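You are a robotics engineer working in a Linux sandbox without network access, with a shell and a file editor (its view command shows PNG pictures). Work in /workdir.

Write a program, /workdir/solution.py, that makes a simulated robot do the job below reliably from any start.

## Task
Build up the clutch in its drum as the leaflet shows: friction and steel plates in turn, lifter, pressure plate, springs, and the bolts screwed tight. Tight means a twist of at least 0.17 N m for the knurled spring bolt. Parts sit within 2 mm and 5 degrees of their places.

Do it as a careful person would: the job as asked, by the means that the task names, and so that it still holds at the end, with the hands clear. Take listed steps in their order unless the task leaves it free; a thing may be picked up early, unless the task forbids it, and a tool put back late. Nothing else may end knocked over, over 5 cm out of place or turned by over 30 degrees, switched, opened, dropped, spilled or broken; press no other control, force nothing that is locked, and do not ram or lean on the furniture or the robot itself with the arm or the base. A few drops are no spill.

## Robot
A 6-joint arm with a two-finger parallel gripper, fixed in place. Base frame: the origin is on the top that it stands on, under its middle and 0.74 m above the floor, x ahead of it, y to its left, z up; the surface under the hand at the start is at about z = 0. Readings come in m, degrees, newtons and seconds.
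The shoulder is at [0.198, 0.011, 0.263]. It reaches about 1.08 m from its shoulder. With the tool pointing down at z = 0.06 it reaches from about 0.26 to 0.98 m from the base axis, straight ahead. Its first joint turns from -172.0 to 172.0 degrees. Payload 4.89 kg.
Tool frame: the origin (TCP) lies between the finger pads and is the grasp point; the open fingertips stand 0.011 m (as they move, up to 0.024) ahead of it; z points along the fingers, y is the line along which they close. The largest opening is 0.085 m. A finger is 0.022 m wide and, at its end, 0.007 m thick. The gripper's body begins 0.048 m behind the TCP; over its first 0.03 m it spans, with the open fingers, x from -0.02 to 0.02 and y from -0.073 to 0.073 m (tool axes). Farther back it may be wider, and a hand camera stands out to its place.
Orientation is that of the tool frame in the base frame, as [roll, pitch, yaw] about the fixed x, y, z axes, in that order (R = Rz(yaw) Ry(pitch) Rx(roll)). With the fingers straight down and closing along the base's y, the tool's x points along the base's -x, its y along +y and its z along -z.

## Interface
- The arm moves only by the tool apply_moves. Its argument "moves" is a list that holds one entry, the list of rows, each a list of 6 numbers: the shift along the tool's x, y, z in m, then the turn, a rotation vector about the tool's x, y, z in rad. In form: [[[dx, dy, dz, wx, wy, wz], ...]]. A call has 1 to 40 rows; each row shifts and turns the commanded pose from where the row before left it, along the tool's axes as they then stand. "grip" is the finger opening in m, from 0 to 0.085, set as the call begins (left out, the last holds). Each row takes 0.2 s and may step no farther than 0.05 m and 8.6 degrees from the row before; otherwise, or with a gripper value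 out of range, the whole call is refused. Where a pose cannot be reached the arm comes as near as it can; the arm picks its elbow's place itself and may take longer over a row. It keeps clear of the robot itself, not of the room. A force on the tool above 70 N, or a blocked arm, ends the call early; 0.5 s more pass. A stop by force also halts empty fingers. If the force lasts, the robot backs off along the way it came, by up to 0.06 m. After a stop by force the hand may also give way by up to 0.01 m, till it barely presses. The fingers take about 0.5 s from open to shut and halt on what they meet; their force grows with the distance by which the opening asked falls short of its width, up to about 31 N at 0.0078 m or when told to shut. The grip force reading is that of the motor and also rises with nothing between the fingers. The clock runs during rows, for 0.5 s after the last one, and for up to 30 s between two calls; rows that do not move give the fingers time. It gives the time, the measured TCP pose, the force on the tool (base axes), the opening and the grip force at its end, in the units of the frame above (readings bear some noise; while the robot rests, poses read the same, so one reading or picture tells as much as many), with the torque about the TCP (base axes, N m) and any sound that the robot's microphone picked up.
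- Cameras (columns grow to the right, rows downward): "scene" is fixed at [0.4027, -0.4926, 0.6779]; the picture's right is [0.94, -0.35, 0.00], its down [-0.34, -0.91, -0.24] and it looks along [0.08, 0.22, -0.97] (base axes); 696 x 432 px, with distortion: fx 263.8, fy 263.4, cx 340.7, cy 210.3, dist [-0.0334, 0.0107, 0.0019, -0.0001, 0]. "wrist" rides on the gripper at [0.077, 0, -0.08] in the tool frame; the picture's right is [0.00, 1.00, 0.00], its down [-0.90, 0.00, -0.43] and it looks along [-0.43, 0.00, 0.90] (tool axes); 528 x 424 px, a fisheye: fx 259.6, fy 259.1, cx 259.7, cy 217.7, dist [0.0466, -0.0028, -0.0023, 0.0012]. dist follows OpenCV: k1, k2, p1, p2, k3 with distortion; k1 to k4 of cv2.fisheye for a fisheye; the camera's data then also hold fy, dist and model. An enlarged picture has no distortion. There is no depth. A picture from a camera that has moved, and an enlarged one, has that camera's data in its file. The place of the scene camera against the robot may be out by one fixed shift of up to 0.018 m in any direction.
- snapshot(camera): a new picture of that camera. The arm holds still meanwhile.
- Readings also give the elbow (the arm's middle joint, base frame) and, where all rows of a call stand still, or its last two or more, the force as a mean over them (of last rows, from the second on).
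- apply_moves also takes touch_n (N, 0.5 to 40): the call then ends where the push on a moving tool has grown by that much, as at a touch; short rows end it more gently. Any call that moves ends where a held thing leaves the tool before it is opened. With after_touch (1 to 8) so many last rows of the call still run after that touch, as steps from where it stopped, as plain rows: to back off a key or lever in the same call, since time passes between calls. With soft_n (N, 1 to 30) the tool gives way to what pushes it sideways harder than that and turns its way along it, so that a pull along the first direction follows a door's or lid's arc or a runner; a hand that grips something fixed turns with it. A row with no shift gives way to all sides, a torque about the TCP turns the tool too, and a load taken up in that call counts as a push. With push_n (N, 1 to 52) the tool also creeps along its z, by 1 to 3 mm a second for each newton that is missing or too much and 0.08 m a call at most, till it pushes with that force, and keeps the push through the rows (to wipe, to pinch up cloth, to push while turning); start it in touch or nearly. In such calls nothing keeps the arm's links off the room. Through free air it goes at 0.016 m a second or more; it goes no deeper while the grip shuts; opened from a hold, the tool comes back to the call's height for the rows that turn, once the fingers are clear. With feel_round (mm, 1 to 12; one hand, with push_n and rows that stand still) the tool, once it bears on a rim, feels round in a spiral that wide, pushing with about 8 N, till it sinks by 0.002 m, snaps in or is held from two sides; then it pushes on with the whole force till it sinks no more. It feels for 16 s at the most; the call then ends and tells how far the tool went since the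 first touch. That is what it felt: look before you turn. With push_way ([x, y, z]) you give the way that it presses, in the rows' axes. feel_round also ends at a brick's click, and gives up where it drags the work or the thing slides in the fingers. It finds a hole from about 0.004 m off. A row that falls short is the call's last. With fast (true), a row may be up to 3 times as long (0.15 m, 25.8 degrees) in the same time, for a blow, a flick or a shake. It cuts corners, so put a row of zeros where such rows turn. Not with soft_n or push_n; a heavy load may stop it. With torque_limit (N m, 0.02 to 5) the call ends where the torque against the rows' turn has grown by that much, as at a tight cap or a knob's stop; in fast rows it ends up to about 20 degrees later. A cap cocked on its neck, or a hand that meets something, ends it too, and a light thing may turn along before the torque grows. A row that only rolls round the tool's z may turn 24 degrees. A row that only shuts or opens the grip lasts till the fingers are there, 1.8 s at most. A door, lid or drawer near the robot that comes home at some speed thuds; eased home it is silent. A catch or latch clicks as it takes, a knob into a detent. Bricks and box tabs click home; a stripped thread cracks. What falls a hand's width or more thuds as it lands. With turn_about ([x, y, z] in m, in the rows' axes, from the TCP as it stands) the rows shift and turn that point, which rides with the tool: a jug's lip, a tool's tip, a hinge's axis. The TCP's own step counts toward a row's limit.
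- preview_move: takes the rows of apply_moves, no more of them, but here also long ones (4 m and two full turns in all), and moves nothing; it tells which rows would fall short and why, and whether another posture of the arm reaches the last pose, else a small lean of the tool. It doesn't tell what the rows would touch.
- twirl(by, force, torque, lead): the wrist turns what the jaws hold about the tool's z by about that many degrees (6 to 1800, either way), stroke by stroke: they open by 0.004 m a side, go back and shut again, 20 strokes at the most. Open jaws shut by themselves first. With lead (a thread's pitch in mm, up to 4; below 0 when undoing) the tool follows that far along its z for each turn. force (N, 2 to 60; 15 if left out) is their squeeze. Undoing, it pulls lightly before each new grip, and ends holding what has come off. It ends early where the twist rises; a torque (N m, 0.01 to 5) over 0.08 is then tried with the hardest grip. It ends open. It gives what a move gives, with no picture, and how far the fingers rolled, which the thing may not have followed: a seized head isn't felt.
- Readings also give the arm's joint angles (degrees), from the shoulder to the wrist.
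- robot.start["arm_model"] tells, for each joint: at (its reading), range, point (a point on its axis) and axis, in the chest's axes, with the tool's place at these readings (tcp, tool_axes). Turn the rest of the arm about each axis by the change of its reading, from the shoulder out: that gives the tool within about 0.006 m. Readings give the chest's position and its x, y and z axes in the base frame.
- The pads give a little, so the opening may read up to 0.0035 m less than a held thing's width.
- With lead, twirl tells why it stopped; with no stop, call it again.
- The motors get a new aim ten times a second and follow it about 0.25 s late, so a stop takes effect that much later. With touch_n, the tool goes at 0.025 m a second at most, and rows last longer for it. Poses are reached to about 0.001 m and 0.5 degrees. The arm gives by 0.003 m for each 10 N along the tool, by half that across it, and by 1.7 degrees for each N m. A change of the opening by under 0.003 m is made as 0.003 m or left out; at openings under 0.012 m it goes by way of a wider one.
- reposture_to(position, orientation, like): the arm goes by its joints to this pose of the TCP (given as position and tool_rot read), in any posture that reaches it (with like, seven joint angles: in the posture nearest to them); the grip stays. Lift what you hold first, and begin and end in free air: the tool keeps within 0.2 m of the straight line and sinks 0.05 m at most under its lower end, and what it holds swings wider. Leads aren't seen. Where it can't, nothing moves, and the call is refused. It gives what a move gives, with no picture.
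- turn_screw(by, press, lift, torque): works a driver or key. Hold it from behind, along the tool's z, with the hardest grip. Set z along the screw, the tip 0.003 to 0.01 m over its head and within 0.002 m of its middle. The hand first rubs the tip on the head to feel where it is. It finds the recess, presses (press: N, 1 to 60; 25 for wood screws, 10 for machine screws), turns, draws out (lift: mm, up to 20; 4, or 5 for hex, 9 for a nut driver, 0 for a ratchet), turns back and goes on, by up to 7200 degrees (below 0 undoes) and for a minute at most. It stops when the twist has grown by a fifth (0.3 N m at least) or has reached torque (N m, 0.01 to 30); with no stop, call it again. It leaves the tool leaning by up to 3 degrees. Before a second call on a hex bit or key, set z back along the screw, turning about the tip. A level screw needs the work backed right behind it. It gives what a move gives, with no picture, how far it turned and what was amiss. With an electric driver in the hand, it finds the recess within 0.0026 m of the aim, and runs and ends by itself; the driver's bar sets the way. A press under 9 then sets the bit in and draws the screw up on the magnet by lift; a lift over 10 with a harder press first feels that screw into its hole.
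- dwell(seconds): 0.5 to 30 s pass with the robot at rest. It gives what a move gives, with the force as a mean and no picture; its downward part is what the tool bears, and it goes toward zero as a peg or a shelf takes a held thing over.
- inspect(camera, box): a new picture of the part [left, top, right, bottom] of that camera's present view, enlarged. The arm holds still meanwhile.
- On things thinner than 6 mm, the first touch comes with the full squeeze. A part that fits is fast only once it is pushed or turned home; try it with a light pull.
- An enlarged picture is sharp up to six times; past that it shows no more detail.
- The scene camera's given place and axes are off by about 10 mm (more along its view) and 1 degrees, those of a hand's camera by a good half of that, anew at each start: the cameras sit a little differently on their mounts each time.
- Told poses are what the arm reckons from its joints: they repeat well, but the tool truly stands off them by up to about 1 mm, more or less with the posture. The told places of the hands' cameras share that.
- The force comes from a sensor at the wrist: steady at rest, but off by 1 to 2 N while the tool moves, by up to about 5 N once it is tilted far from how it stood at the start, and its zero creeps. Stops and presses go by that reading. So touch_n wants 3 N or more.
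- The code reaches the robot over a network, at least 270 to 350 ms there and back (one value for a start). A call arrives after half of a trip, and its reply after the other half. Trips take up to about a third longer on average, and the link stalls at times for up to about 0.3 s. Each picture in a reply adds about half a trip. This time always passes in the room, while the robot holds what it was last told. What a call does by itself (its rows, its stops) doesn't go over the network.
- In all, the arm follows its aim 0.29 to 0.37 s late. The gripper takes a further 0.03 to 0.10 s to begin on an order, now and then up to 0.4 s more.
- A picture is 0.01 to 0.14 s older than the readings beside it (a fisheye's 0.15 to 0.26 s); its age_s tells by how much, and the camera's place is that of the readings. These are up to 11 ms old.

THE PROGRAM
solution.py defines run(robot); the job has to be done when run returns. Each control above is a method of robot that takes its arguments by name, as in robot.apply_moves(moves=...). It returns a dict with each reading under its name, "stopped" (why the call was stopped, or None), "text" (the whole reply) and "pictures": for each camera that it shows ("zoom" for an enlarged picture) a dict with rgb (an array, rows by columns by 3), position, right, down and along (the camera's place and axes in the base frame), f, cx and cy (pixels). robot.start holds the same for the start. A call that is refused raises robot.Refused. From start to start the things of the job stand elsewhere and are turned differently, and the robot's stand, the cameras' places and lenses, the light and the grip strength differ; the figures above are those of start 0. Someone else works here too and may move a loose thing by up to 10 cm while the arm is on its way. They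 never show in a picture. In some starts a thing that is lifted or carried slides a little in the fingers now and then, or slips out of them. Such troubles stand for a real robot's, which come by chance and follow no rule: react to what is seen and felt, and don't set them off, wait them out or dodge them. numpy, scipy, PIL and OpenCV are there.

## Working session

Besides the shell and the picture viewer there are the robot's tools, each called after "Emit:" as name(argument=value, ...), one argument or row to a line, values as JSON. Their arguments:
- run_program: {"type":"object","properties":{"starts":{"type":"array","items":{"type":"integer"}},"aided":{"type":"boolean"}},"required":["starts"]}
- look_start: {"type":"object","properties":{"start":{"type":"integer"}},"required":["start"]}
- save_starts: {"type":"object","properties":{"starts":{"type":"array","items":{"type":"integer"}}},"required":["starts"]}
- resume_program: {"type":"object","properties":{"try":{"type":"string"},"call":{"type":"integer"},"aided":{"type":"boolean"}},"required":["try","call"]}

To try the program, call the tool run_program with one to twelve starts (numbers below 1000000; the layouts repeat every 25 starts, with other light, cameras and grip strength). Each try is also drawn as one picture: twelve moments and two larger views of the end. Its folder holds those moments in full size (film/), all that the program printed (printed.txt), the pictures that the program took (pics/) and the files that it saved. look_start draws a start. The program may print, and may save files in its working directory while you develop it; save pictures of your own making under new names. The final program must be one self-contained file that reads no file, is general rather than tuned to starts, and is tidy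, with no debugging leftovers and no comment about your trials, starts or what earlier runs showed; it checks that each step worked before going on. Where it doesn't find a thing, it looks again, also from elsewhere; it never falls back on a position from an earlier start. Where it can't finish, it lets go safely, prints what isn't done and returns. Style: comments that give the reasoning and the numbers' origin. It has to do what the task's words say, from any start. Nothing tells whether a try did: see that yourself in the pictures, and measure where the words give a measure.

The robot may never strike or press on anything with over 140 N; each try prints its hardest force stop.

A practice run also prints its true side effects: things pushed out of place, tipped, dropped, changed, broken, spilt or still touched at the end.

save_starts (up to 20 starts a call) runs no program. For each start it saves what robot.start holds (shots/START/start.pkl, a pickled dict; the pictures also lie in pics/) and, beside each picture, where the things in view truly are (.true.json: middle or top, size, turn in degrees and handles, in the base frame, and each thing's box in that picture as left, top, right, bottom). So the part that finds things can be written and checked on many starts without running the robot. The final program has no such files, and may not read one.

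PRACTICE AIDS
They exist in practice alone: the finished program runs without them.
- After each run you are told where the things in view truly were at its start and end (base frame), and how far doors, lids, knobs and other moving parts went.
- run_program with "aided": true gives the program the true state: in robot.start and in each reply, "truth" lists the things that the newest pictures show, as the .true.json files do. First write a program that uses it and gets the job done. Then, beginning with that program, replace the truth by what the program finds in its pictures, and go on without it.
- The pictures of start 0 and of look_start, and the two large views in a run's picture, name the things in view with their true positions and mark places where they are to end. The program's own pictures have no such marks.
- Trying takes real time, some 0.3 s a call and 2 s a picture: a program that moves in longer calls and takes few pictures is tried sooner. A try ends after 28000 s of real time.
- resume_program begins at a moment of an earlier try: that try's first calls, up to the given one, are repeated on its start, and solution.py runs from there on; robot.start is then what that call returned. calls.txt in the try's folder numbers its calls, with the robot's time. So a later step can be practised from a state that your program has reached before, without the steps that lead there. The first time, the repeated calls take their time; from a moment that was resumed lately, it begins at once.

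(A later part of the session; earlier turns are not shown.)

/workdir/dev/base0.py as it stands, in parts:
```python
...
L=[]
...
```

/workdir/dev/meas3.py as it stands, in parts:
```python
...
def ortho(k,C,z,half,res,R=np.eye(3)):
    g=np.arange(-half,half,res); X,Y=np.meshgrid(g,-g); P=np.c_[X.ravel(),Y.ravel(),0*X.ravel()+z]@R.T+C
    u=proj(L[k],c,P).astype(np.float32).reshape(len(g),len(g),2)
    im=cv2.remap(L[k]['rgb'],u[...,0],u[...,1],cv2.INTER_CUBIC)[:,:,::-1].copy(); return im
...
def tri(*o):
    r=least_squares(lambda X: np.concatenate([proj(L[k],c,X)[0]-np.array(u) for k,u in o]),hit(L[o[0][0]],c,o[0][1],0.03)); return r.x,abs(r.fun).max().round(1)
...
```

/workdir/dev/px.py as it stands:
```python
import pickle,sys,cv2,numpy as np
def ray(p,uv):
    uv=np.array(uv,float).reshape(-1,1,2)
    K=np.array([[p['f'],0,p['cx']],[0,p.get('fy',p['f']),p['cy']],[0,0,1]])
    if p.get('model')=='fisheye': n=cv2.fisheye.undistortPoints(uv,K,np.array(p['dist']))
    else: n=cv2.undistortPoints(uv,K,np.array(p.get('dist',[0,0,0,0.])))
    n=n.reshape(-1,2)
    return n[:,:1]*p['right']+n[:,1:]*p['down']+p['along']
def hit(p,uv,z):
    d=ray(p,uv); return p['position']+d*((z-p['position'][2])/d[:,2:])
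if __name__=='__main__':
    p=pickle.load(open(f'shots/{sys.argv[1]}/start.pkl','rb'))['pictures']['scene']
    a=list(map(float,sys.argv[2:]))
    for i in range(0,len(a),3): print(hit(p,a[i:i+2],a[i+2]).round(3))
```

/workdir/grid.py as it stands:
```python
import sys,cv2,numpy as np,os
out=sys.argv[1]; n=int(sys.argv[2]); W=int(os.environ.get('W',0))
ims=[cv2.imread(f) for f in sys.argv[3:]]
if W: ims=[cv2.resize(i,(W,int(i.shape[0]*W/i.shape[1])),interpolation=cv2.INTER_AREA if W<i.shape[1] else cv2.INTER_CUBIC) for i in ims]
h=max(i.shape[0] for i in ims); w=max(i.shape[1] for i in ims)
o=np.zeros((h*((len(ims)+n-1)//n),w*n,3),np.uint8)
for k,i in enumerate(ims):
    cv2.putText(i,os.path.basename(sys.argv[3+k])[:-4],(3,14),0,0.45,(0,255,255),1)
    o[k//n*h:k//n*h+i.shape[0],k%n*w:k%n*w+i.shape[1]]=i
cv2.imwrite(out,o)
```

View /workdir/pics/g.png

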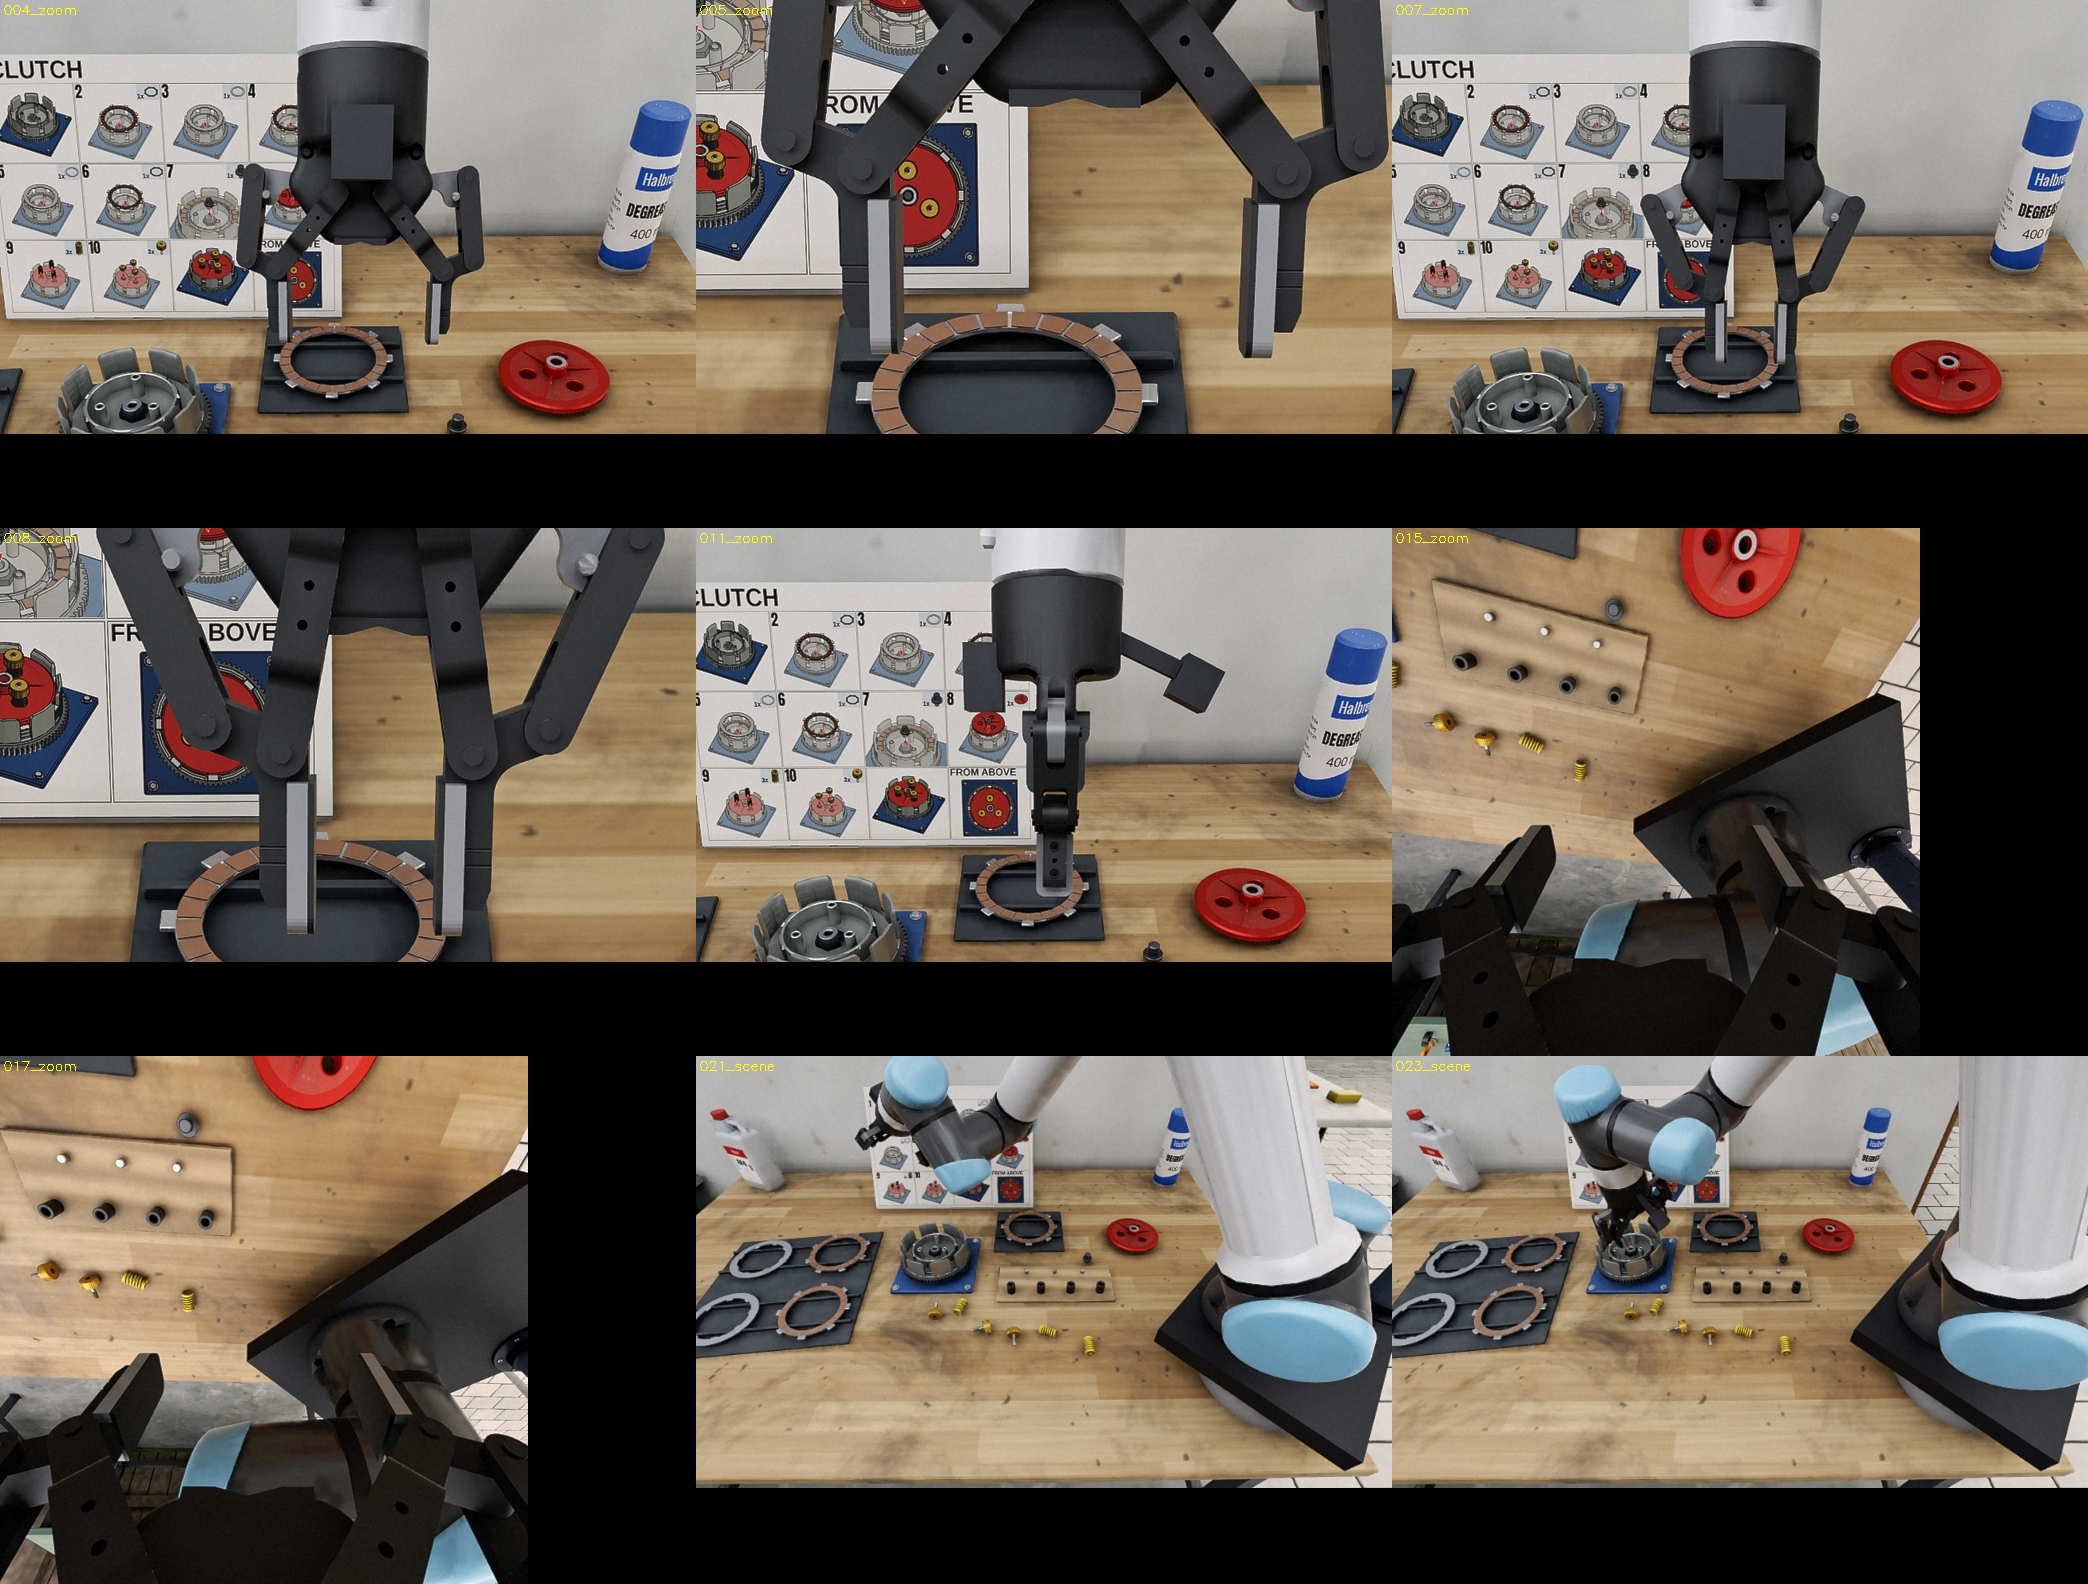

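```bash
cd /workdir/dev; cat > meas5.py <<'E'
from meas3 import *
import px
L2=pickle.load(open('../runs/008_start9/L.pkl','rb'))
n=len(L); L.extend(L2)
print(tri((n+5,(241,305)),(n+6,(247,302))), tri((n+5,(241,291)),(n+6,(247,289))))
print(hit(L[n+5],c,(508,170),0.1),hit(L[n+5],c,(241,305),0.1),hit(L[n+5],c,(490,325),0.1))
p=pickle.load(open('../shots/2/start.pkl','rb'))['pictures']['scene']
print(px.hit(p,[(332,245),(298,168),(228,297),(232,272),(254,268)],0.1))
p=pickle.load(open('../shots/13/start.pkl','rb'))['pictures']['scene']
print(px.hit(p,[(222,149),(203,261),(50,272),(85,247),(104,245)],0.1))
for s in range(25):
    d=pickle.load(open(f'../shots/{s}/start.pkl','rb')); m=d['arm_model']; P=np.array(m['point']); q=np.radians(m['at'][0]); v=np.array([-np.sin(q),np.cos(q),0]); 
    f=lambda a: np.linalg.norm(a-v*(a@v))*1e3
    if s%4==0: print(s,P[0],f(P[3]-P[1]).round(1),f(P[4]-P[3]).round(1),((P[5]-P[0])@v*1e3).round(1),(P[6]-P[5])@np.array(m['axis'][5]),np.linalg.norm(m['tcp']-P[6]).round(4),m['range'],d['pictures']['wrist']['position']-d['position'],d['pictures']['scene']['rgb'].shape)
for a,b in (((155,570),(561,668)),((228,645),(677,692)),((302,717),(782,712)),((372,790),(878,731))):
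    X,e=tri(*[(k,np.array(u)%483*528/483) for k,u in ((20,a),(21,b))])
    ims=[ortho(k,X,0,0.012,0.00008) for k in (20,21)]
    cv2.imwrite(f'/tmp/s{a[0]}.png',np.clip(np.vstack(ims)*2.,0,255).astype(np.uint8))
E
python3 meas5.py; cd ..; python3 grid.py pics/g.png 4 /tmp/s???.png
```

```text
(array([0.14, 0.14, 0.08]), np.float64(0.8)) (array([0.15, 0.13, 0.06]), np.float64(0.1))
[ 0.15 -0.22  0.1 ] [0.15 0.13 0.1 ] [-0.11 -0.17  0.1 ]
[[ 0.16 -0.22  0.1 ]
 [ 0.17  0.06  0.1 ]
 [-0.1  -0.24  0.1 ]
 [-0.08 -0.18  0.1 ]
 [-0.03 -0.2   0.1 ]]
[[ 0.16  0.12  0.1 ]
 [ 0.17 -0.23  0.1 ]
 [-0.11 -0.21  0.1 ]
 [-0.07 -0.16  0.1 ]
 [-0.03 -0.16  0.1 ]]
0 [0.06 0.   0.  ] 425.0 392.0 134.0 -0.09998613999999997 0.1421 [[-170.0, 170.0], [-95.0, 112.0], [0.0, 0.0], [2.0, 164.0], [-66.0, 273.0], [-170.0, 170.0], [-175.0, 175.0]] [-0.08  0.    0.08] (432, 696, 3)
4 [0.06 0.   0.  ] 425.0 392.0 134.0 -0.09998865999999997 0.1421 [[-170.0, 170.0], [-95.0, 112.0], [0.0, 0.0], [2.0, 164.0], [-66.0, 273.0], [-170.0, 170.0], [-175.0, 175.0]] [-0.08  0.    0.08] (432, 696, 3)
8 [0.06 0.   0.  ] 425.0 391.9 134.0 -0.10002842 0.142 [[-170.0, 170.0], [-95.0, 112.0], [0.0, 0.0], [2.0, 164.0], [-66.0, 273.0], [-170.0, 170.0], [-175.0, 175.0]] [-0.08  0.    0.08] (432, 696, 3)
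12 [0.06 0.   0.  ] 425.0 392.0 134.0 -0.10002514000000003 0.142 [[-170.0, 170.0], [-95.0, 112.0], [0.0, 0.0], [2.0, 164.0], [-66.0, 273.0], [-170.0, 170.0], [-175.0, 175.0]] [-0.08  0.    0.08] (432, 696, 3)
16 [0.06 0.   0.  ] 425.0 392.1 133.9 -0.10004346999999997 0.1421 [[-170.0, 170.0], [-95.0, 112.0], [0.0, 0.0], [2.0, 164.0], [-66.0, 273.0], [-170.0, 170.0], [-175.0, 175.0]] [-0.08 -0.    0.08] (432, 696, 3)
20 [0.06 0.   0.  ] 425.0 391.9 134.0 -0.09992183000000003 0.142 [[-170.0, 170.0], [-95.0, 112.0], [0.0, 0.0], [2.0, 164.0], [-66.0, 273.0], [-170.0, 170.0], [-175.0, 175.0]] [-0.08  0.    0.08] (432, 696, 3)
24 [0.06 0.   0.  ] 425.1 392.0 134.0 -0.10005882000000002 0.142 [[-170.0, 170.0], [-95.0, 112.0], [0.0, 0.0], [2.0, 164.0], [-66.0, 273.0], [-170.0, 170.0], [-175.0, 175.0]] [-0.08  0.    0.08] (432, 696, 3)
```

View /workdir/pics/g.png

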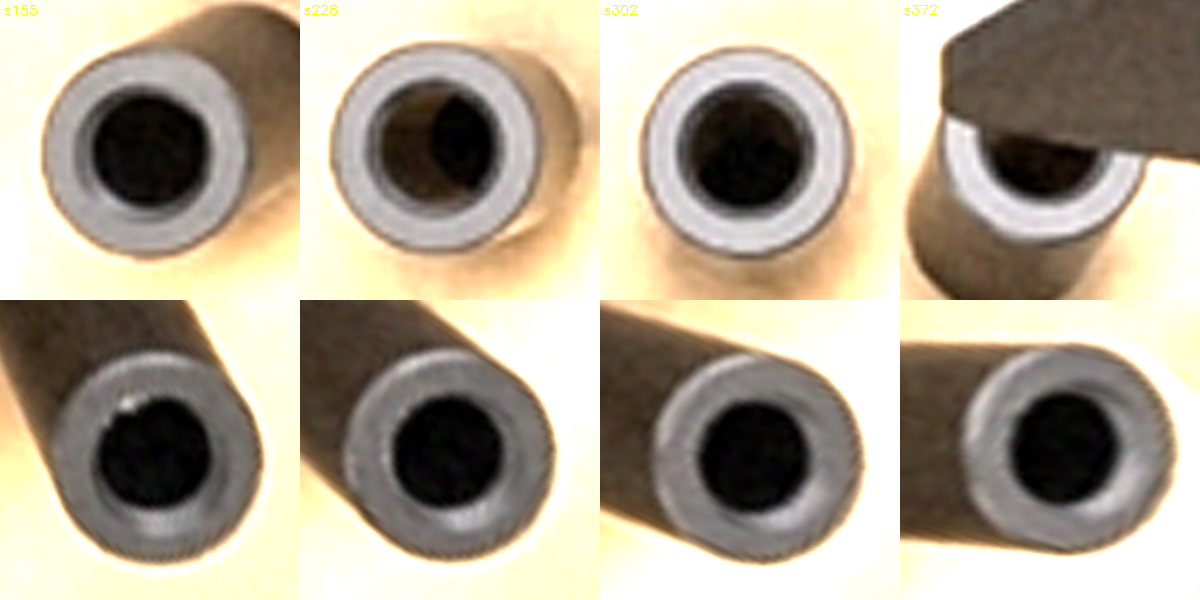

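```bash
mkdir -p /workdir/src; cd /workdir/src; cat > 00_head.py <<'E'
"""Builds up the clutch in its drum.

Order (from the leaflet): friction, steel, friction, steel, friction plate, lifter, pressure
plate, three springs, three bolts.

Lengths are in metres and angles in radians unless a name or comment says otherwise. A pose is a
4 x 4 matrix in the base frame. Sizes of the parts and of the hand were measured in enlarged
pictures; where things stand is found anew from the cameras at every start.
"""
import itertools

import cv2
import numpy as np
from scipy import ndimage
from scipy.optimize import least_squares
from scipy.spatial.transform import Rotation

MM = 1e-3
DEG = np.pi / 180
UP = np.array([0.0, 0.0, 1.0])


class Trouble(Exception):
    """A step did not work out; whoever catches it may look again and retry."""


# ------------------------------------------------------------------------------------ geometry

def unit(v):
    v = np.asarray(v, float)
    return v / np.maximum(np.linalg.norm(v, axis=-1, keepdims=True), 1e-12)


def wrap(angle, period=2 * np.pi):
    return (angle + period / 2) % period - period / 2


def shift(x=0.0, y=0.0, z=0.0):
    pose = np.eye(4)
    pose[:3, 3] = x, y, z
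    return pose


def turn(x=0.0, y=0.0, z=0.0):
    """The pose that turns by this rotation vector."""
    pose = np.eye(4)
    pose[:3, :3] = cv2.Rodrigues(np.array([x, y, z], float))[0]
    return pose


def inverse(pose):
    back = np.eye(4)
    back[:3, :3] = pose[:3, :3].T
    back[:3, 3] = -pose[:3, :3].T @ pose[:3, 3]
    return back


def carry(pose, points):
    """Points given in a pose's frame, in the frame that the pose is given in."""
    return np.asarray(points, float) @ pose[:3, :3].T + pose[:3, 3]


def rotvec(pose):
    return Rotation.from_matrix(pose[:3, :3]).as_rotvec()


def blend(a, b, share):
    """The pose that share of the straight way from a to b."""
    pose = a @ turn(*share * rotvec(inverse(a) @ b))
    pose[:3, 3] = a[:3, 3] + share * (b[:3, 3] - a[:3, 3])
    return pose


def apart(a, b):
    """Distance and angle between two poses."""
    return np.linalg.norm(a[:3, 3] - b[:3, 3]), np.linalg.norm(rotvec(inverse(a) @ b))


def beside(a, b):
    """Level distance between two poses."""
    return np.linalg.norm(a[:2, 3] - b[:2, 3])


def yaw_of(pose):
    return np.arctan2(pose[1, 0] - pose[0, 1], pose[0, 0] + pose[1, 1])


def tilt_of(pose):
    return np.arccos(np.clip(pose[2, 2], -1, 1))


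def level(pose):
    return shift(*pose[:3, 3]) @ turn(z=yaw_of(pose))


def along(point, axis):
    """A pose whose z is this axis and whose y is level."""
    heading = np.arctan2(axis[1], axis[0])
    return shift(*point) @ turn(z=heading) @ turn(y=np.arccos(np.clip(axis[2], -1, 1)))


def straight(a, b, step, angle=4 * DEG):
    """Poses on the straight way from a (left out) to b."""
    far, turned = apart(a, b)
    count = max(1, int(np.ceil(max(far / step, turned / angle))))
    return [blend(a, b, (i + 1) / count) for i in range(count)]


def compass(count):
    return np.arange(count) * 2 * np.pi / count


FINGERS_DOWN = turn(y=np.pi)

E
cat > 10_body.py <<'E'

# ---------------------------------------------------------------------------- the robot's body

OPEN = 85 * MM
PAD_HALF_WIDTH = 11 * MM


def fingertip(gap):
    """How far the fingertips stand ahead of the TCP. Each rides on a 57.5 mm link, which gives
    the stated 11 mm when open and 24 mm when nearly shut."""
    return np.sqrt((57.5 * MM) ** 2 - (gap / 2 - 5.5 * MM) ** 2) - 33 * MM


def beads(a, b, radius, count):
    """Spheres (x, y, z, radius) in a row from a to b."""
    return np.c_[np.linspace(a, b, count), np.full(count, radius)]


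def hand_spheres(gap):
    """The hand as spheres in the tool frame. The pads are given by bare points on their outline,
    as they have to work close to things; the other radii hold 3 mm to spare, the camera's 8 mm,
    as its place on the mount varies."""
    tip, half = fingertip(gap) / MM, gap / 2 / MM
    rows = []
    for y, width, end in ((half, 11, tip), (half + 7, 11, tip), (half + 13, 7, tip - 5.5)):
        rows += [beads((x, y, end), (x, y, tip - 38), 0, 9) for x in (-width, width)]
        rows.append(beads((-width / 2, y, end), (width / 2, y, end), 0, 3))
    for x in (-7, 7):
        rows.append(beads((x, half + 7.5, tip - 45), (1.7 * x, 13, -78), 11, 6))
        rows.append(beads((x, half + 26, tip - 51), (1.7 * x, 47 + 0.4 * half, -80), 11, 5))
    finger = np.vstack(rows)
    body = [beads((0, -22, -70), (0, 22, -70), 24, 3), beads((0, -18, -90), (0, 18, -90), 24, 3),
            beads((0, 0, -120), (0, 0, -270), 46, 7),
            beads((-41, -6, -94), (-41, -6, -112), 22, 2), beads((-41, 6, -94), (-41, 6, -112), 22, 2),
            beads((55, 0, -113), (55, 0, -113), 16, 1), beads((80, 0, -97), (80, 0, -97), 28, 1)]
    return np.vstack([finger, finger * [1, -1, 1, 1]] + body) * MM


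class Kinematics:
    """Closed-form kinematics of the arm (elbow up, wrist down), sized from robot.start."""

    def __init__(self, start):
        model = start["arm_model"]
        point = np.array(model["point"]) + [0, 0, start["chest position"][2]]
        across = np.array(model["axis"][1])

        def in_plane(v):
            return np.linalg.norm(v - across * (v @ across))

        self.foot = point[0]
        self.upper = in_plane(point[3] - point[1])
        self.fore = in_plane(point[4] - point[3])
        self.offset = (point[5] - point[0]) @ across
        self.wrist = abs((point[6] - point[5]) @ model["axis"][5])
        self.tool = (np.array(model["tcp"]) - model["point"][5]) @ model["axis"][6]
        # The third listed joint is a dummy. The arm halts 5 degrees short of the stated ranges;
        # the elbow and the wrist are also kept away from their stretched-out positions.
        self.limits = (np.delete(model["range"], 2, 0) + [8, -8]) * DEG
        self.limits[2, 0] = 16 * DEG
        self.limits[4] = 18 * DEG, 162 * DEG

    def to_plane(self, q):
        """Joint angles with shoulder, elbow and first wrist joint replaced by the wrist's reach,
        height and pitch: straight lines in these terms make level, predictable paths."""
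        c = np.array(q, float)
        bend = c[..., 1] + c[..., 2]
        reach = self.upper * np.sin(c[..., 1]) + self.fore * np.sin(bend)
        height = self.upper * np.cos(c[..., 1]) + self.fore * np.cos(bend)
        c[..., 1], c[..., 2], c[..., 3] = reach, height, bend - c[..., 3]
        return c

    def from_plane(self, c):
        """The reverse of to_plane; NaN where the wrist is out of reach."""
        q = np.array(c, float)
        cosine = ((q[..., 1] ** 2 + q[..., 2] ** 2 - self.upper ** 2 - self.fore ** 2)
                  / (2 * self.upper * self.fore))
        elbow = np.arccos(np.where(abs(cosine) <= 1, cosine, np.nan))
        shoulder = (np.arctan2(q[..., 1], q[..., 2])
                    - np.arctan2(self.fore * np.sin(elbow), self.upper + self.fore * np.cos(elbow)))
        q[..., 1], q[..., 2], q[..., 3] = shoulder, elbow, shoulder + elbow - q[..., 3]
        return q

    def longest_reach(self, height):
        stretch = self.limits[2, 0] + 0.1 * DEG
        span = self.upper ** 2 + self.fore ** 2 + 2 * self.upper * self.fore * np.cos(stretch)
        return np.sqrt(np.maximum(span - height ** 2, 0))

    @staticmethod
    def _axes(swing, pitch):
        out = np.stack([np.cos(swing), np.sin(swing), 0 * swing], -1)
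        sin, cos = np.sin(pitch)[:, None], np.cos(pitch)[:, None]
        return out, np.cross(UP, out), cos * out - sin * UP, -cos * UP - sin * out

    def joints(self, poses):
        """Joint angles for each pose; a row of NaN where it is out of reach."""
        poses = np.asarray(poses).reshape(-1, 4, 4)
        x, z = poses[:, :3, 0], poses[:, :3, 2]
        centre = poses[:, :3, 3] - self.tool * z - self.foot
        ratio = self.offset / np.maximum(np.hypot(centre[:, 0], centre[:, 1]), 1e-6)
        swing = np.arctan2(centre[:, 1], centre[:, 0]) - np.arcsin(np.where(ratio < 0.9, ratio, np.nan))
        out, across, _, _ = self._axes(swing, swing)
        pitch = np.arctan2(-(z * out).sum(1), -z[:, 2])
        ahead = self._axes(swing, pitch)[2]
        first = centre - self.wrist * ahead
        roll = np.arctan2((np.cross(-ahead, x) * z).sum(1), -(ahead * x).sum(1))
        lean = np.arccos(np.clip((z * across).sum(1), -1, 1))
        q = self.from_plane(np.c_[swing, (first * out).sum(1), first[:, 2], pitch, lean, roll])
        q[~self.allowed(q)] = np.nan
        return q

    def allowed(self, q, slack=0.0):
        return ((q >= self.limits[:, 0] - slack) & (q <= self.limits[:, 1] + slack)).all(-1)

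    def poses(self, q):
        c = self.to_plane(np.atleast_2d(q))
        out, across, ahead, under = self._axes(c[:, 0], c[:, 3])
        z = np.sin(c[:, 4:5]) * under + np.cos(c[:, 4:5]) * across
        x = -np.cos(c[:, 5:]) * ahead - np.sin(c[:, 5:]) * np.cross(z, ahead)
        at = (self.foot + c[:, 1:2] * out + c[:, 2:3] * UP + self.offset * across
              + self.wrist * ahead + self.tool * z)
        poses = np.tile(np.eye(4), (len(c), 1, 1))
        poses[:, :3] = np.stack([x, np.cross(z, x), z, at], -1)
        return poses

    def link_spheres(self, q):
        """Spheres round the forearm and wrist, and round the base, shoulder and upper arm. The
        wrist housings are 40 mm in radius and the big joints 60 mm; the rest is spare."""
        c = self.to_plane(q)
        out, across, ahead, _ = self._axes(c[:, 0], c[:, 3])
        foot = np.tile(self.foot, (len(q), 1))
        elbow = foot + self.upper * (np.sin(q[:, 1:2]) * out + np.cos(q[:, 1:2]) * UP)
        first = foot + c[:, 1:2] * out + c[:, 2:3] * UP
        second = first + self.offset * across

        def row(a, b, radius, count):
            centres = np.linspace(a, b, count, axis=1)
            return np.concatenate([centres, np.full((len(q), count, 1), radius)], -1)

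        outer = [row((elbow + first) / 2, first, 0.05, 5), row(first - 0.035 * across, second, 0.055, 5),
                 row(second - 0.03 * ahead, second + self.wrist * ahead, 0.055, 4)]
        inner = [row(foot - 0.14 * UP, foot + 0.02 * UP, 0.075, 4),
                 row(foot, foot + 0.16 * across, 0.075, 4),
                 row(foot + 0.138 * across, elbow + 0.138 * across, 0.06, 9)]
        return np.concatenate(outer, 1), np.concatenate(inner, 1)


class Solid:
    """An obstacle: a box (half sizes) or a tube (inner and outer radius, half height)."""

    def __init__(self, pose, size, is_tube):
        self.pose, self.size, self.is_tube = pose, np.array(size, float), is_tube
        self.bound = np.linalg.norm(self.size[1:] if is_tube else self.size)

    def distance(self, points):
        """Signed distance from the surface."""
        p = (points - self.pose[:3, 3]) @ self.pose[:3, :3]
        if self.is_tube:
            radius = np.hypot(p[..., 0], p[..., 1])
            over = np.stack([np.maximum(self.size[0] - radius, radius - self.size[1]),
                             abs(p[..., 2]) - self.size[2]], -1)
        else:
            over = abs(p) - self.size
        return np.linalg.norm(np.maximum(over, 0), axis=-1) + np.minimum(over.max(-1), 0)


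def box(pose, x, y, z):
    """A box that spans these ranges (mm) in the pose's frame."""
    spans = np.array([x, y, z], float) * MM
    return Solid(pose @ shift(*spans.mean(1)), (spans[:, 1] - spans[:, 0]) / 2, False)


def tube(pose, radius, low, high, bore=None):
    """A cylinder or tube (mm) along the pose's z."""
    size = np.array([-radius if bore is None else bore, radius, (high - low) / 2]) * MM
    return Solid(pose @ shift(z=(low + high) / 2 * MM), size, True)


# The robot's own plate, the pedestal under it and the mast on it.
ROBOT_STAND = [box(np.eye(4), (-115, 160), (-225, 135), (76, 102)), tube(np.eye(4), 135, 0, 80),
               tube(shift(-0.07, -0.17), 50, 100, 1200)]
BENCH_TOP = box(np.eye(4), (-3000, 3000), (-3000, 3000), (-500, 0))


def room_round(spheres, solids, enough=0.03):
    """The least free distance of each set of spheres (sets x spheres x 4), capped at enough."""
    centres, radii = spheres[..., :3], spheres[..., 3]
    middle = centres.mean(1)
    extent = (np.linalg.norm(centres - middle[:, None], axis=-1) + radii).max(1)
    room = np.full(len(spheres), enough)
    for solid in solids:
        near = np.flatnonzero((solid.distance(middle) - extent < room) & (room > -0.01))
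        if len(near):
            room[near] = np.minimum(room[near], (solid.distance(centres[near]) - radii[near]).min(1))
    return room


def place_spheres(poses, spheres):
    centres = spheres[:, :3] @ poses[:, :3, :3].transpose(0, 2, 1) + poses[:, None, :3, 3]
    return np.concatenate([centres, np.broadcast_to(spheres[:, 3:], centres.shape[:2] + (1,))], -1)

E
cat > 20_arm.py <<'E'

# -------------------------------------------------------------------------------------- motion

class Arm:
    """Moves the arm along checked paths and keeps track of its commanded pose."""

    def __init__(self, robot):
        self.robot = robot
        self.kin = Kinematics(robot.start)
        self.note(robot.start)
        self.aim = self.pose
        self.opening = min(self.gap, OPEN)

    def note(self, reply):
        self.reply = reply
        self.pose = shift(*reply["position"])
        self.pose[:3, :3] = Rotation.from_euler("xyz", reply["tool_rot"], degrees=True).as_matrix()
        self.q = np.delete(reply["joint angles"], 2) * DEG
        self.gap = reply["finger_gap"]
        self.force = np.array(reply.get("mean force", reply["contact_force"]))

    def room(self, poses, gap, solids, load=None, q=None):
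        """The free distance round arm, hand and load (spheres in the tool frame) at each pose;
        -1 where the pose is out of reach."""
        poses = np.asarray(poses).reshape(-1, 4, 4)
        q = self.kin.joints(poses) if q is None else q
        room = np.where(np.isfinite(q).all(1), 0.03, -1.0)
        hand = hand_spheres(gap)
        live = np.flatnonzero(room > 0)
        if len(live):
            outer, inner = self.kin.link_spheres(q[live])
            bulk = np.concatenate([outer, place_spheres(poses[live], hand[hand[:, 3] > 0.02])], 1)
            own = np.linalg.norm(bulk[:, :, None, :3] - inner[:, None, :, :3], axis=-1)
            own = (own - bulk[:, :, None, 3] - inner[:, None, :, 3]).min((1, 2))
            room[live] = np.minimum(own + 0.01, room_round(outer, solids))
        for group in [hand[hand[:, 3] > 0], hand[hand[:, 3] == 0]] + ([] if load is None else [load]):
            live = np.flatnonzero(room > -0.01)
            if len(live):
                room[live] = np.minimum(room[live], room_round(place_spheres(poses[live], group), solids))
        return room

    def rows(self, poses):
        steps = [inverse(a) @ b for a, b in zip([self.aim] + list(poses), poses)]
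        return [[*map(float, step[:3, 3]), *map(float, rotvec(step))] for step in steps]

    def follow(self, poses, grip=None, **options):
        """Runs through the poses, one row each. Returns why the arm stopped early, or None."""
        if grip is not None:
            self.opening = options["grip"] = float(np.clip(grip, 0, OPEN))
        for first in range(0, len(poses), 40):
            batch = poses[first:first + 40]
            self.note(self.robot.apply_moves(moves=[self.rows(batch)], **options))
            options.pop("grip", None)
            if any(key.startswith("out of reach") for key in self.reply):
                self.aim = self.pose
                raise Trouble("the arm fell short of a pose")
            if self.reply["stopped"]:
                self.aim = self.pose
                return self.reply["stopped"]
            self.aim = batch[-1]
        return None

    def glide(self, poses, grip=None):
        """A move through free air. At its end the arm stands where it is commanded, give or take
        half a millimetre, so the reading is used to keep the reckoned command from drifting."""
        stopped = self.follow(list(poses) + [poses[-1]], grip)
        if stopped:
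            raise Trouble(stopped)
        far, turned = apart(self.aim, self.pose)
        self.aim = blend(self.aim, self.pose, 1.0 if far > 3 * MM or turned > 1.5 * DEG else 0.3)

    def line(self, pose, step=0.015, grip=None):
        self.glide(straight(self.aim, pose, step), grip)

    def touch(self, pose, force=4.0, step=1.5 * MM):
        """Goes straight to the pose unless it meets something first; tells whether it did."""
        return bool(self.follow(straight(self.aim, pose, step), touch_n=force))

    def rest(self, rows=2, grip=None):
        return self.follow([self.aim] * rows, grip)

    def settle(self, pose, tolerance=0.3 * MM):
        """Nudges the tool sideways onto the pose: single moves end up to 1 mm off."""
        for _ in range(5):
            miss = pose[:2, 3] - self.pose[:2, 3]
            if np.linalg.norm(miss) < tolerance:
                break
            self.follow([shift(*0.7 * miss) @ self.aim] * 2)

    def route(self, goal, gap, solids, load=None):
        """A free path to the goal: up, across and down again, no higher than need be, so that a
        load that slips has not far to fall. None if there is none."""
        kin = self.kin
        ends = np.array([self.q, kin.joints(goal)[0]])
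        if not np.isfinite(ends).all():
            return None
        tcp = kin.poses(ends)[:, :3, 3]
        end_room = self.room(kin.poses(ends), gap, solids, load, ends)
        a, b = kin.to_plane(ends)
        share = np.linspace(0, 1, 41)[:, None]
        for height, bulge in itertools.product((0, 0.07, 0.1, 0.13, 0.17, 0.23, 0.3, 0.38),
                                               (0, 0.08, -0.08, 0.18, -0.2)):
            across = a + share * (b - a)
            want = np.maximum(tcp[0, 2] + share[:, 0] * (tcp[1, 2] - tcp[0, 2]), height)
            upright = across.copy()
            upright[:, 1:3] = 0.5, 0
            across[:, 2] = want - kin.poses(kin.from_plane(upright))[:, 2, 3]
            across[:, 1] += bulge * np.sin(np.pi * share[:, 0]) ** 0.5
            across[:, 1] = np.minimum(across[:, 1], kin.longest_reach(across[:, 2]))
            way = np.vstack([np.linspace(a, across[0], 12), across, np.linspace(across[-1], b, 12)])
            q = self._even_steps(way)
            if q is None:
                continue
            poses = kin.poses(q)
            # 20 mm of room on the way; less only close to an end that has less itself.
            from_ends = np.linalg.norm(poses[:, None, :3, 3] - tcp, axis=-1)
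            need = np.minimum((np.minimum(end_room, 0.012) - MM + 0.1 * from_ends).min(1), 0.02)
            if (self.room(poses, gap, solids, load, q) >= need).all():
                # The model is a little off the readings; fade that out so that both ends are exact.
                start, end = self.aim @ inverse(poses[0]), goal @ inverse(poses[-1])
                return [blend(start, end, i / (len(poses) - 1)) @ poses[i] for i in range(1, len(poses))]
        return None

    def _even_steps(self, way):
        """Joint angles along a way in rows of at most 35 mm and 7 degrees, eased in and out."""
        q = self.kin.from_plane(way)
        if not self.kin.allowed(q, 2.5 * DEG).all():
            return None
        poses = self.kin.poses(q)
        turns = Rotation.from_matrix(poses[:, :3, :3])
        cost = np.max([np.linalg.norm(np.diff(poses[:, :3, 3], axis=0), axis=1) / 0.035,
                       (turns[:-1].inv() * turns[1:]).magnitude() / (7 * DEG),
                       abs(np.diff(q, axis=0)).max(1) / (9 * DEG)], 0)
        done = np.r_[0, np.cumsum(cost + 1e-9)]
        pace = np.r_[0.3, 0.65, np.ones(max(0, int(np.ceil(done[-1] - 1.9)))), 0.65, 0.3]
        marks = np.r_[0, np.cumsum(pace)] * done[-1] / pace.sum()
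        return self.kin.from_plane(np.stack([np.interp(marks, done, column) for column in way.T], 1))

    def travel(self, goal, solids, grip=None, load=None):
        path = self.route(goal, max(self.gap, grip or 0), solids, load)
        if path is None:
            raise Trouble("no free way for the arm")
        self.glide(path, grip)
        if apart(self.pose, goal)[0] > 3 * MM:
            self.line(goal)

E
cd ..; cat > dev/t1.py <<'E'
import glob,pickle
exec(''.join(open(f).read() for f in sorted(glob.glob('/workdir/src/[012]*.py'))))
np.set_printoptions(precision=2,suppress=True,linewidth=160)
class RB: pass
ims=[]
for s in (1,2,6,9,11,13,16,18,19):
    RB.start=d=pickle.load(open(f'/workdir/shots/{s}/start.pkl','rb')); a=Arm(RB)
    print((a.kin.joints(a.pose)[0]-a.q)/DEG,(a.kin.poses(a.q)[0]-a.pose)[:3,3]/MM, a.room(a.pose,OPEN,ROBOT_STAND+[BENCH_TOP]))
    p=d['pictures']['scene']; im=p['rgb'][:,:,::-1].copy()
    K=np.array([[p['f'],0,p['cx']],[0,p['fy'],p['cy']],[0,0,1]]); R=np.array([p['right'],p['down'],p['along']])
    pr=lambda X: cv2.projectPoints((np.array(X,float)-p['position'])@R.T,np.zeros(3),np.zeros(3),K,p['dist'])[0][:,0]
    o,i=a.kin.link_spheres(a.q[None]); S=np.vstack([o[0],i[0],place_spheres(a.pose[None],hand_spheres(OPEN))[0]])
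    for u,sp in zip(pr(S[:,:3]),S):
        z=(sp[:3]-p['position'])@p['along']
        if z>0.08 and abs(u).max()<2000: cv2.circle(im,tuple(u.astype(int)),int(sp[3]*p['f']/z),(0,255,0),1)
    cv2.polylines(im,[pr([[-.115,-.225,.1],[.16,-.225,.1],[.16,.135,.1],[-.115,.135,.1]]).astype(int)],True,(0,0,255))
    cv2.polylines(im,[pr([[.135*np.cos(t),.135*np.sin(t),0] for t in compass(30)]).astype(int),pr([[-.07+.05*np.cos(t),-.17+.05*np.sin(t),0.1] for t in compass(30)]).astype(int)],True,(0,255,255))
    ims.append(im)
cv2.imwrite('/workdir/pics/g.png',np.vstack([np.hstack(ims[i:i+3]) for i in (0,3,6)]))
for p in pickle.load(open('/workdir/runs/005_start9/L.pkl','rb'))[::3]:
    a.note(p['read']);print((a.kin.joints(a.pose)[0]-a.q)/DEG,(a.kin.poses(a.q)[0]-a.pose)[:3,3]/MM)
E
python3 dev/t1.py
```

```text
[-0.05 -0.    0.02 -0.04  0.02 -0.05] [0.47 0.28 0.22] [0.03]
[ 0.05  0.05 -0.06 -0.01  0.    0.05] [-0.31 -0.34 -0.09] [0.03]
[ 0.01  0.07 -0.02 -0.04  0.04  0.01] [0.09 0.07 0.47] [0.03]
[ 0.05 -0.01 -0.05 -0.05  0.06 -0.05] [ 0.09 -0.12 -0.41] [0.03]
[-0.06 -0.03  0.06  0.03  0.    0.04] [0.35 0.46 0.18] [0.03]
[ 0.03 -0.02 -0.09 -0.1  -0.02  0.03] [-0.03 -0.34 -0.67] [0.03]
[-0.02 -0.01  0.07  0.01  0.03 -0.02] [ 0.43 -0.21  0.5 ] [0.03]
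[-0.05  0.01  0.03  0.04  0.   -0.05] [-0.53  0.11  0.24] [0.03]
[-0.03 -0.02  0.05  0.04 -0.03  0.07] [0.05 0.15 0.2 ] [0.03]
[-0.03  0.03 -0.08 -0.06 -0.09  0.05] [-0.37 -0.09 -0.21]
[-0.04  0.07 -0.04  0.02  0.03 -0.04] [-0.47  0.37  0.32]
[ 0.03  0.05  0.02  0.01 -0.03  0.02] [ 0.45 -0.31  0.71]
[-0.06  0.04 -0.08 -0.03 -0.03  0.04] [-0.61  0.36  0.02]
[-0.04  0.05  0.02  0.06  0.02 -0.03] [-0.18  0.45  0.51]
[-0.03  0.02 -0.02 -0.03  0.03 -0.04] [-0.17  0.39  0.26]
[-0.06  0.04  0.05 -0.01 -0.03 -0.04] [0.3  0.44 0.54]
[nan nan nan nan nan nan] [ 0.43 -0.1   0.47]
[-0.   -0.02  0.02  0.05 -0.05 -0.02] [ 0.01 -0.18  0.01]
[nan nan nan nan nan nan] [ 0.64 -0.23  0.5 ]
```

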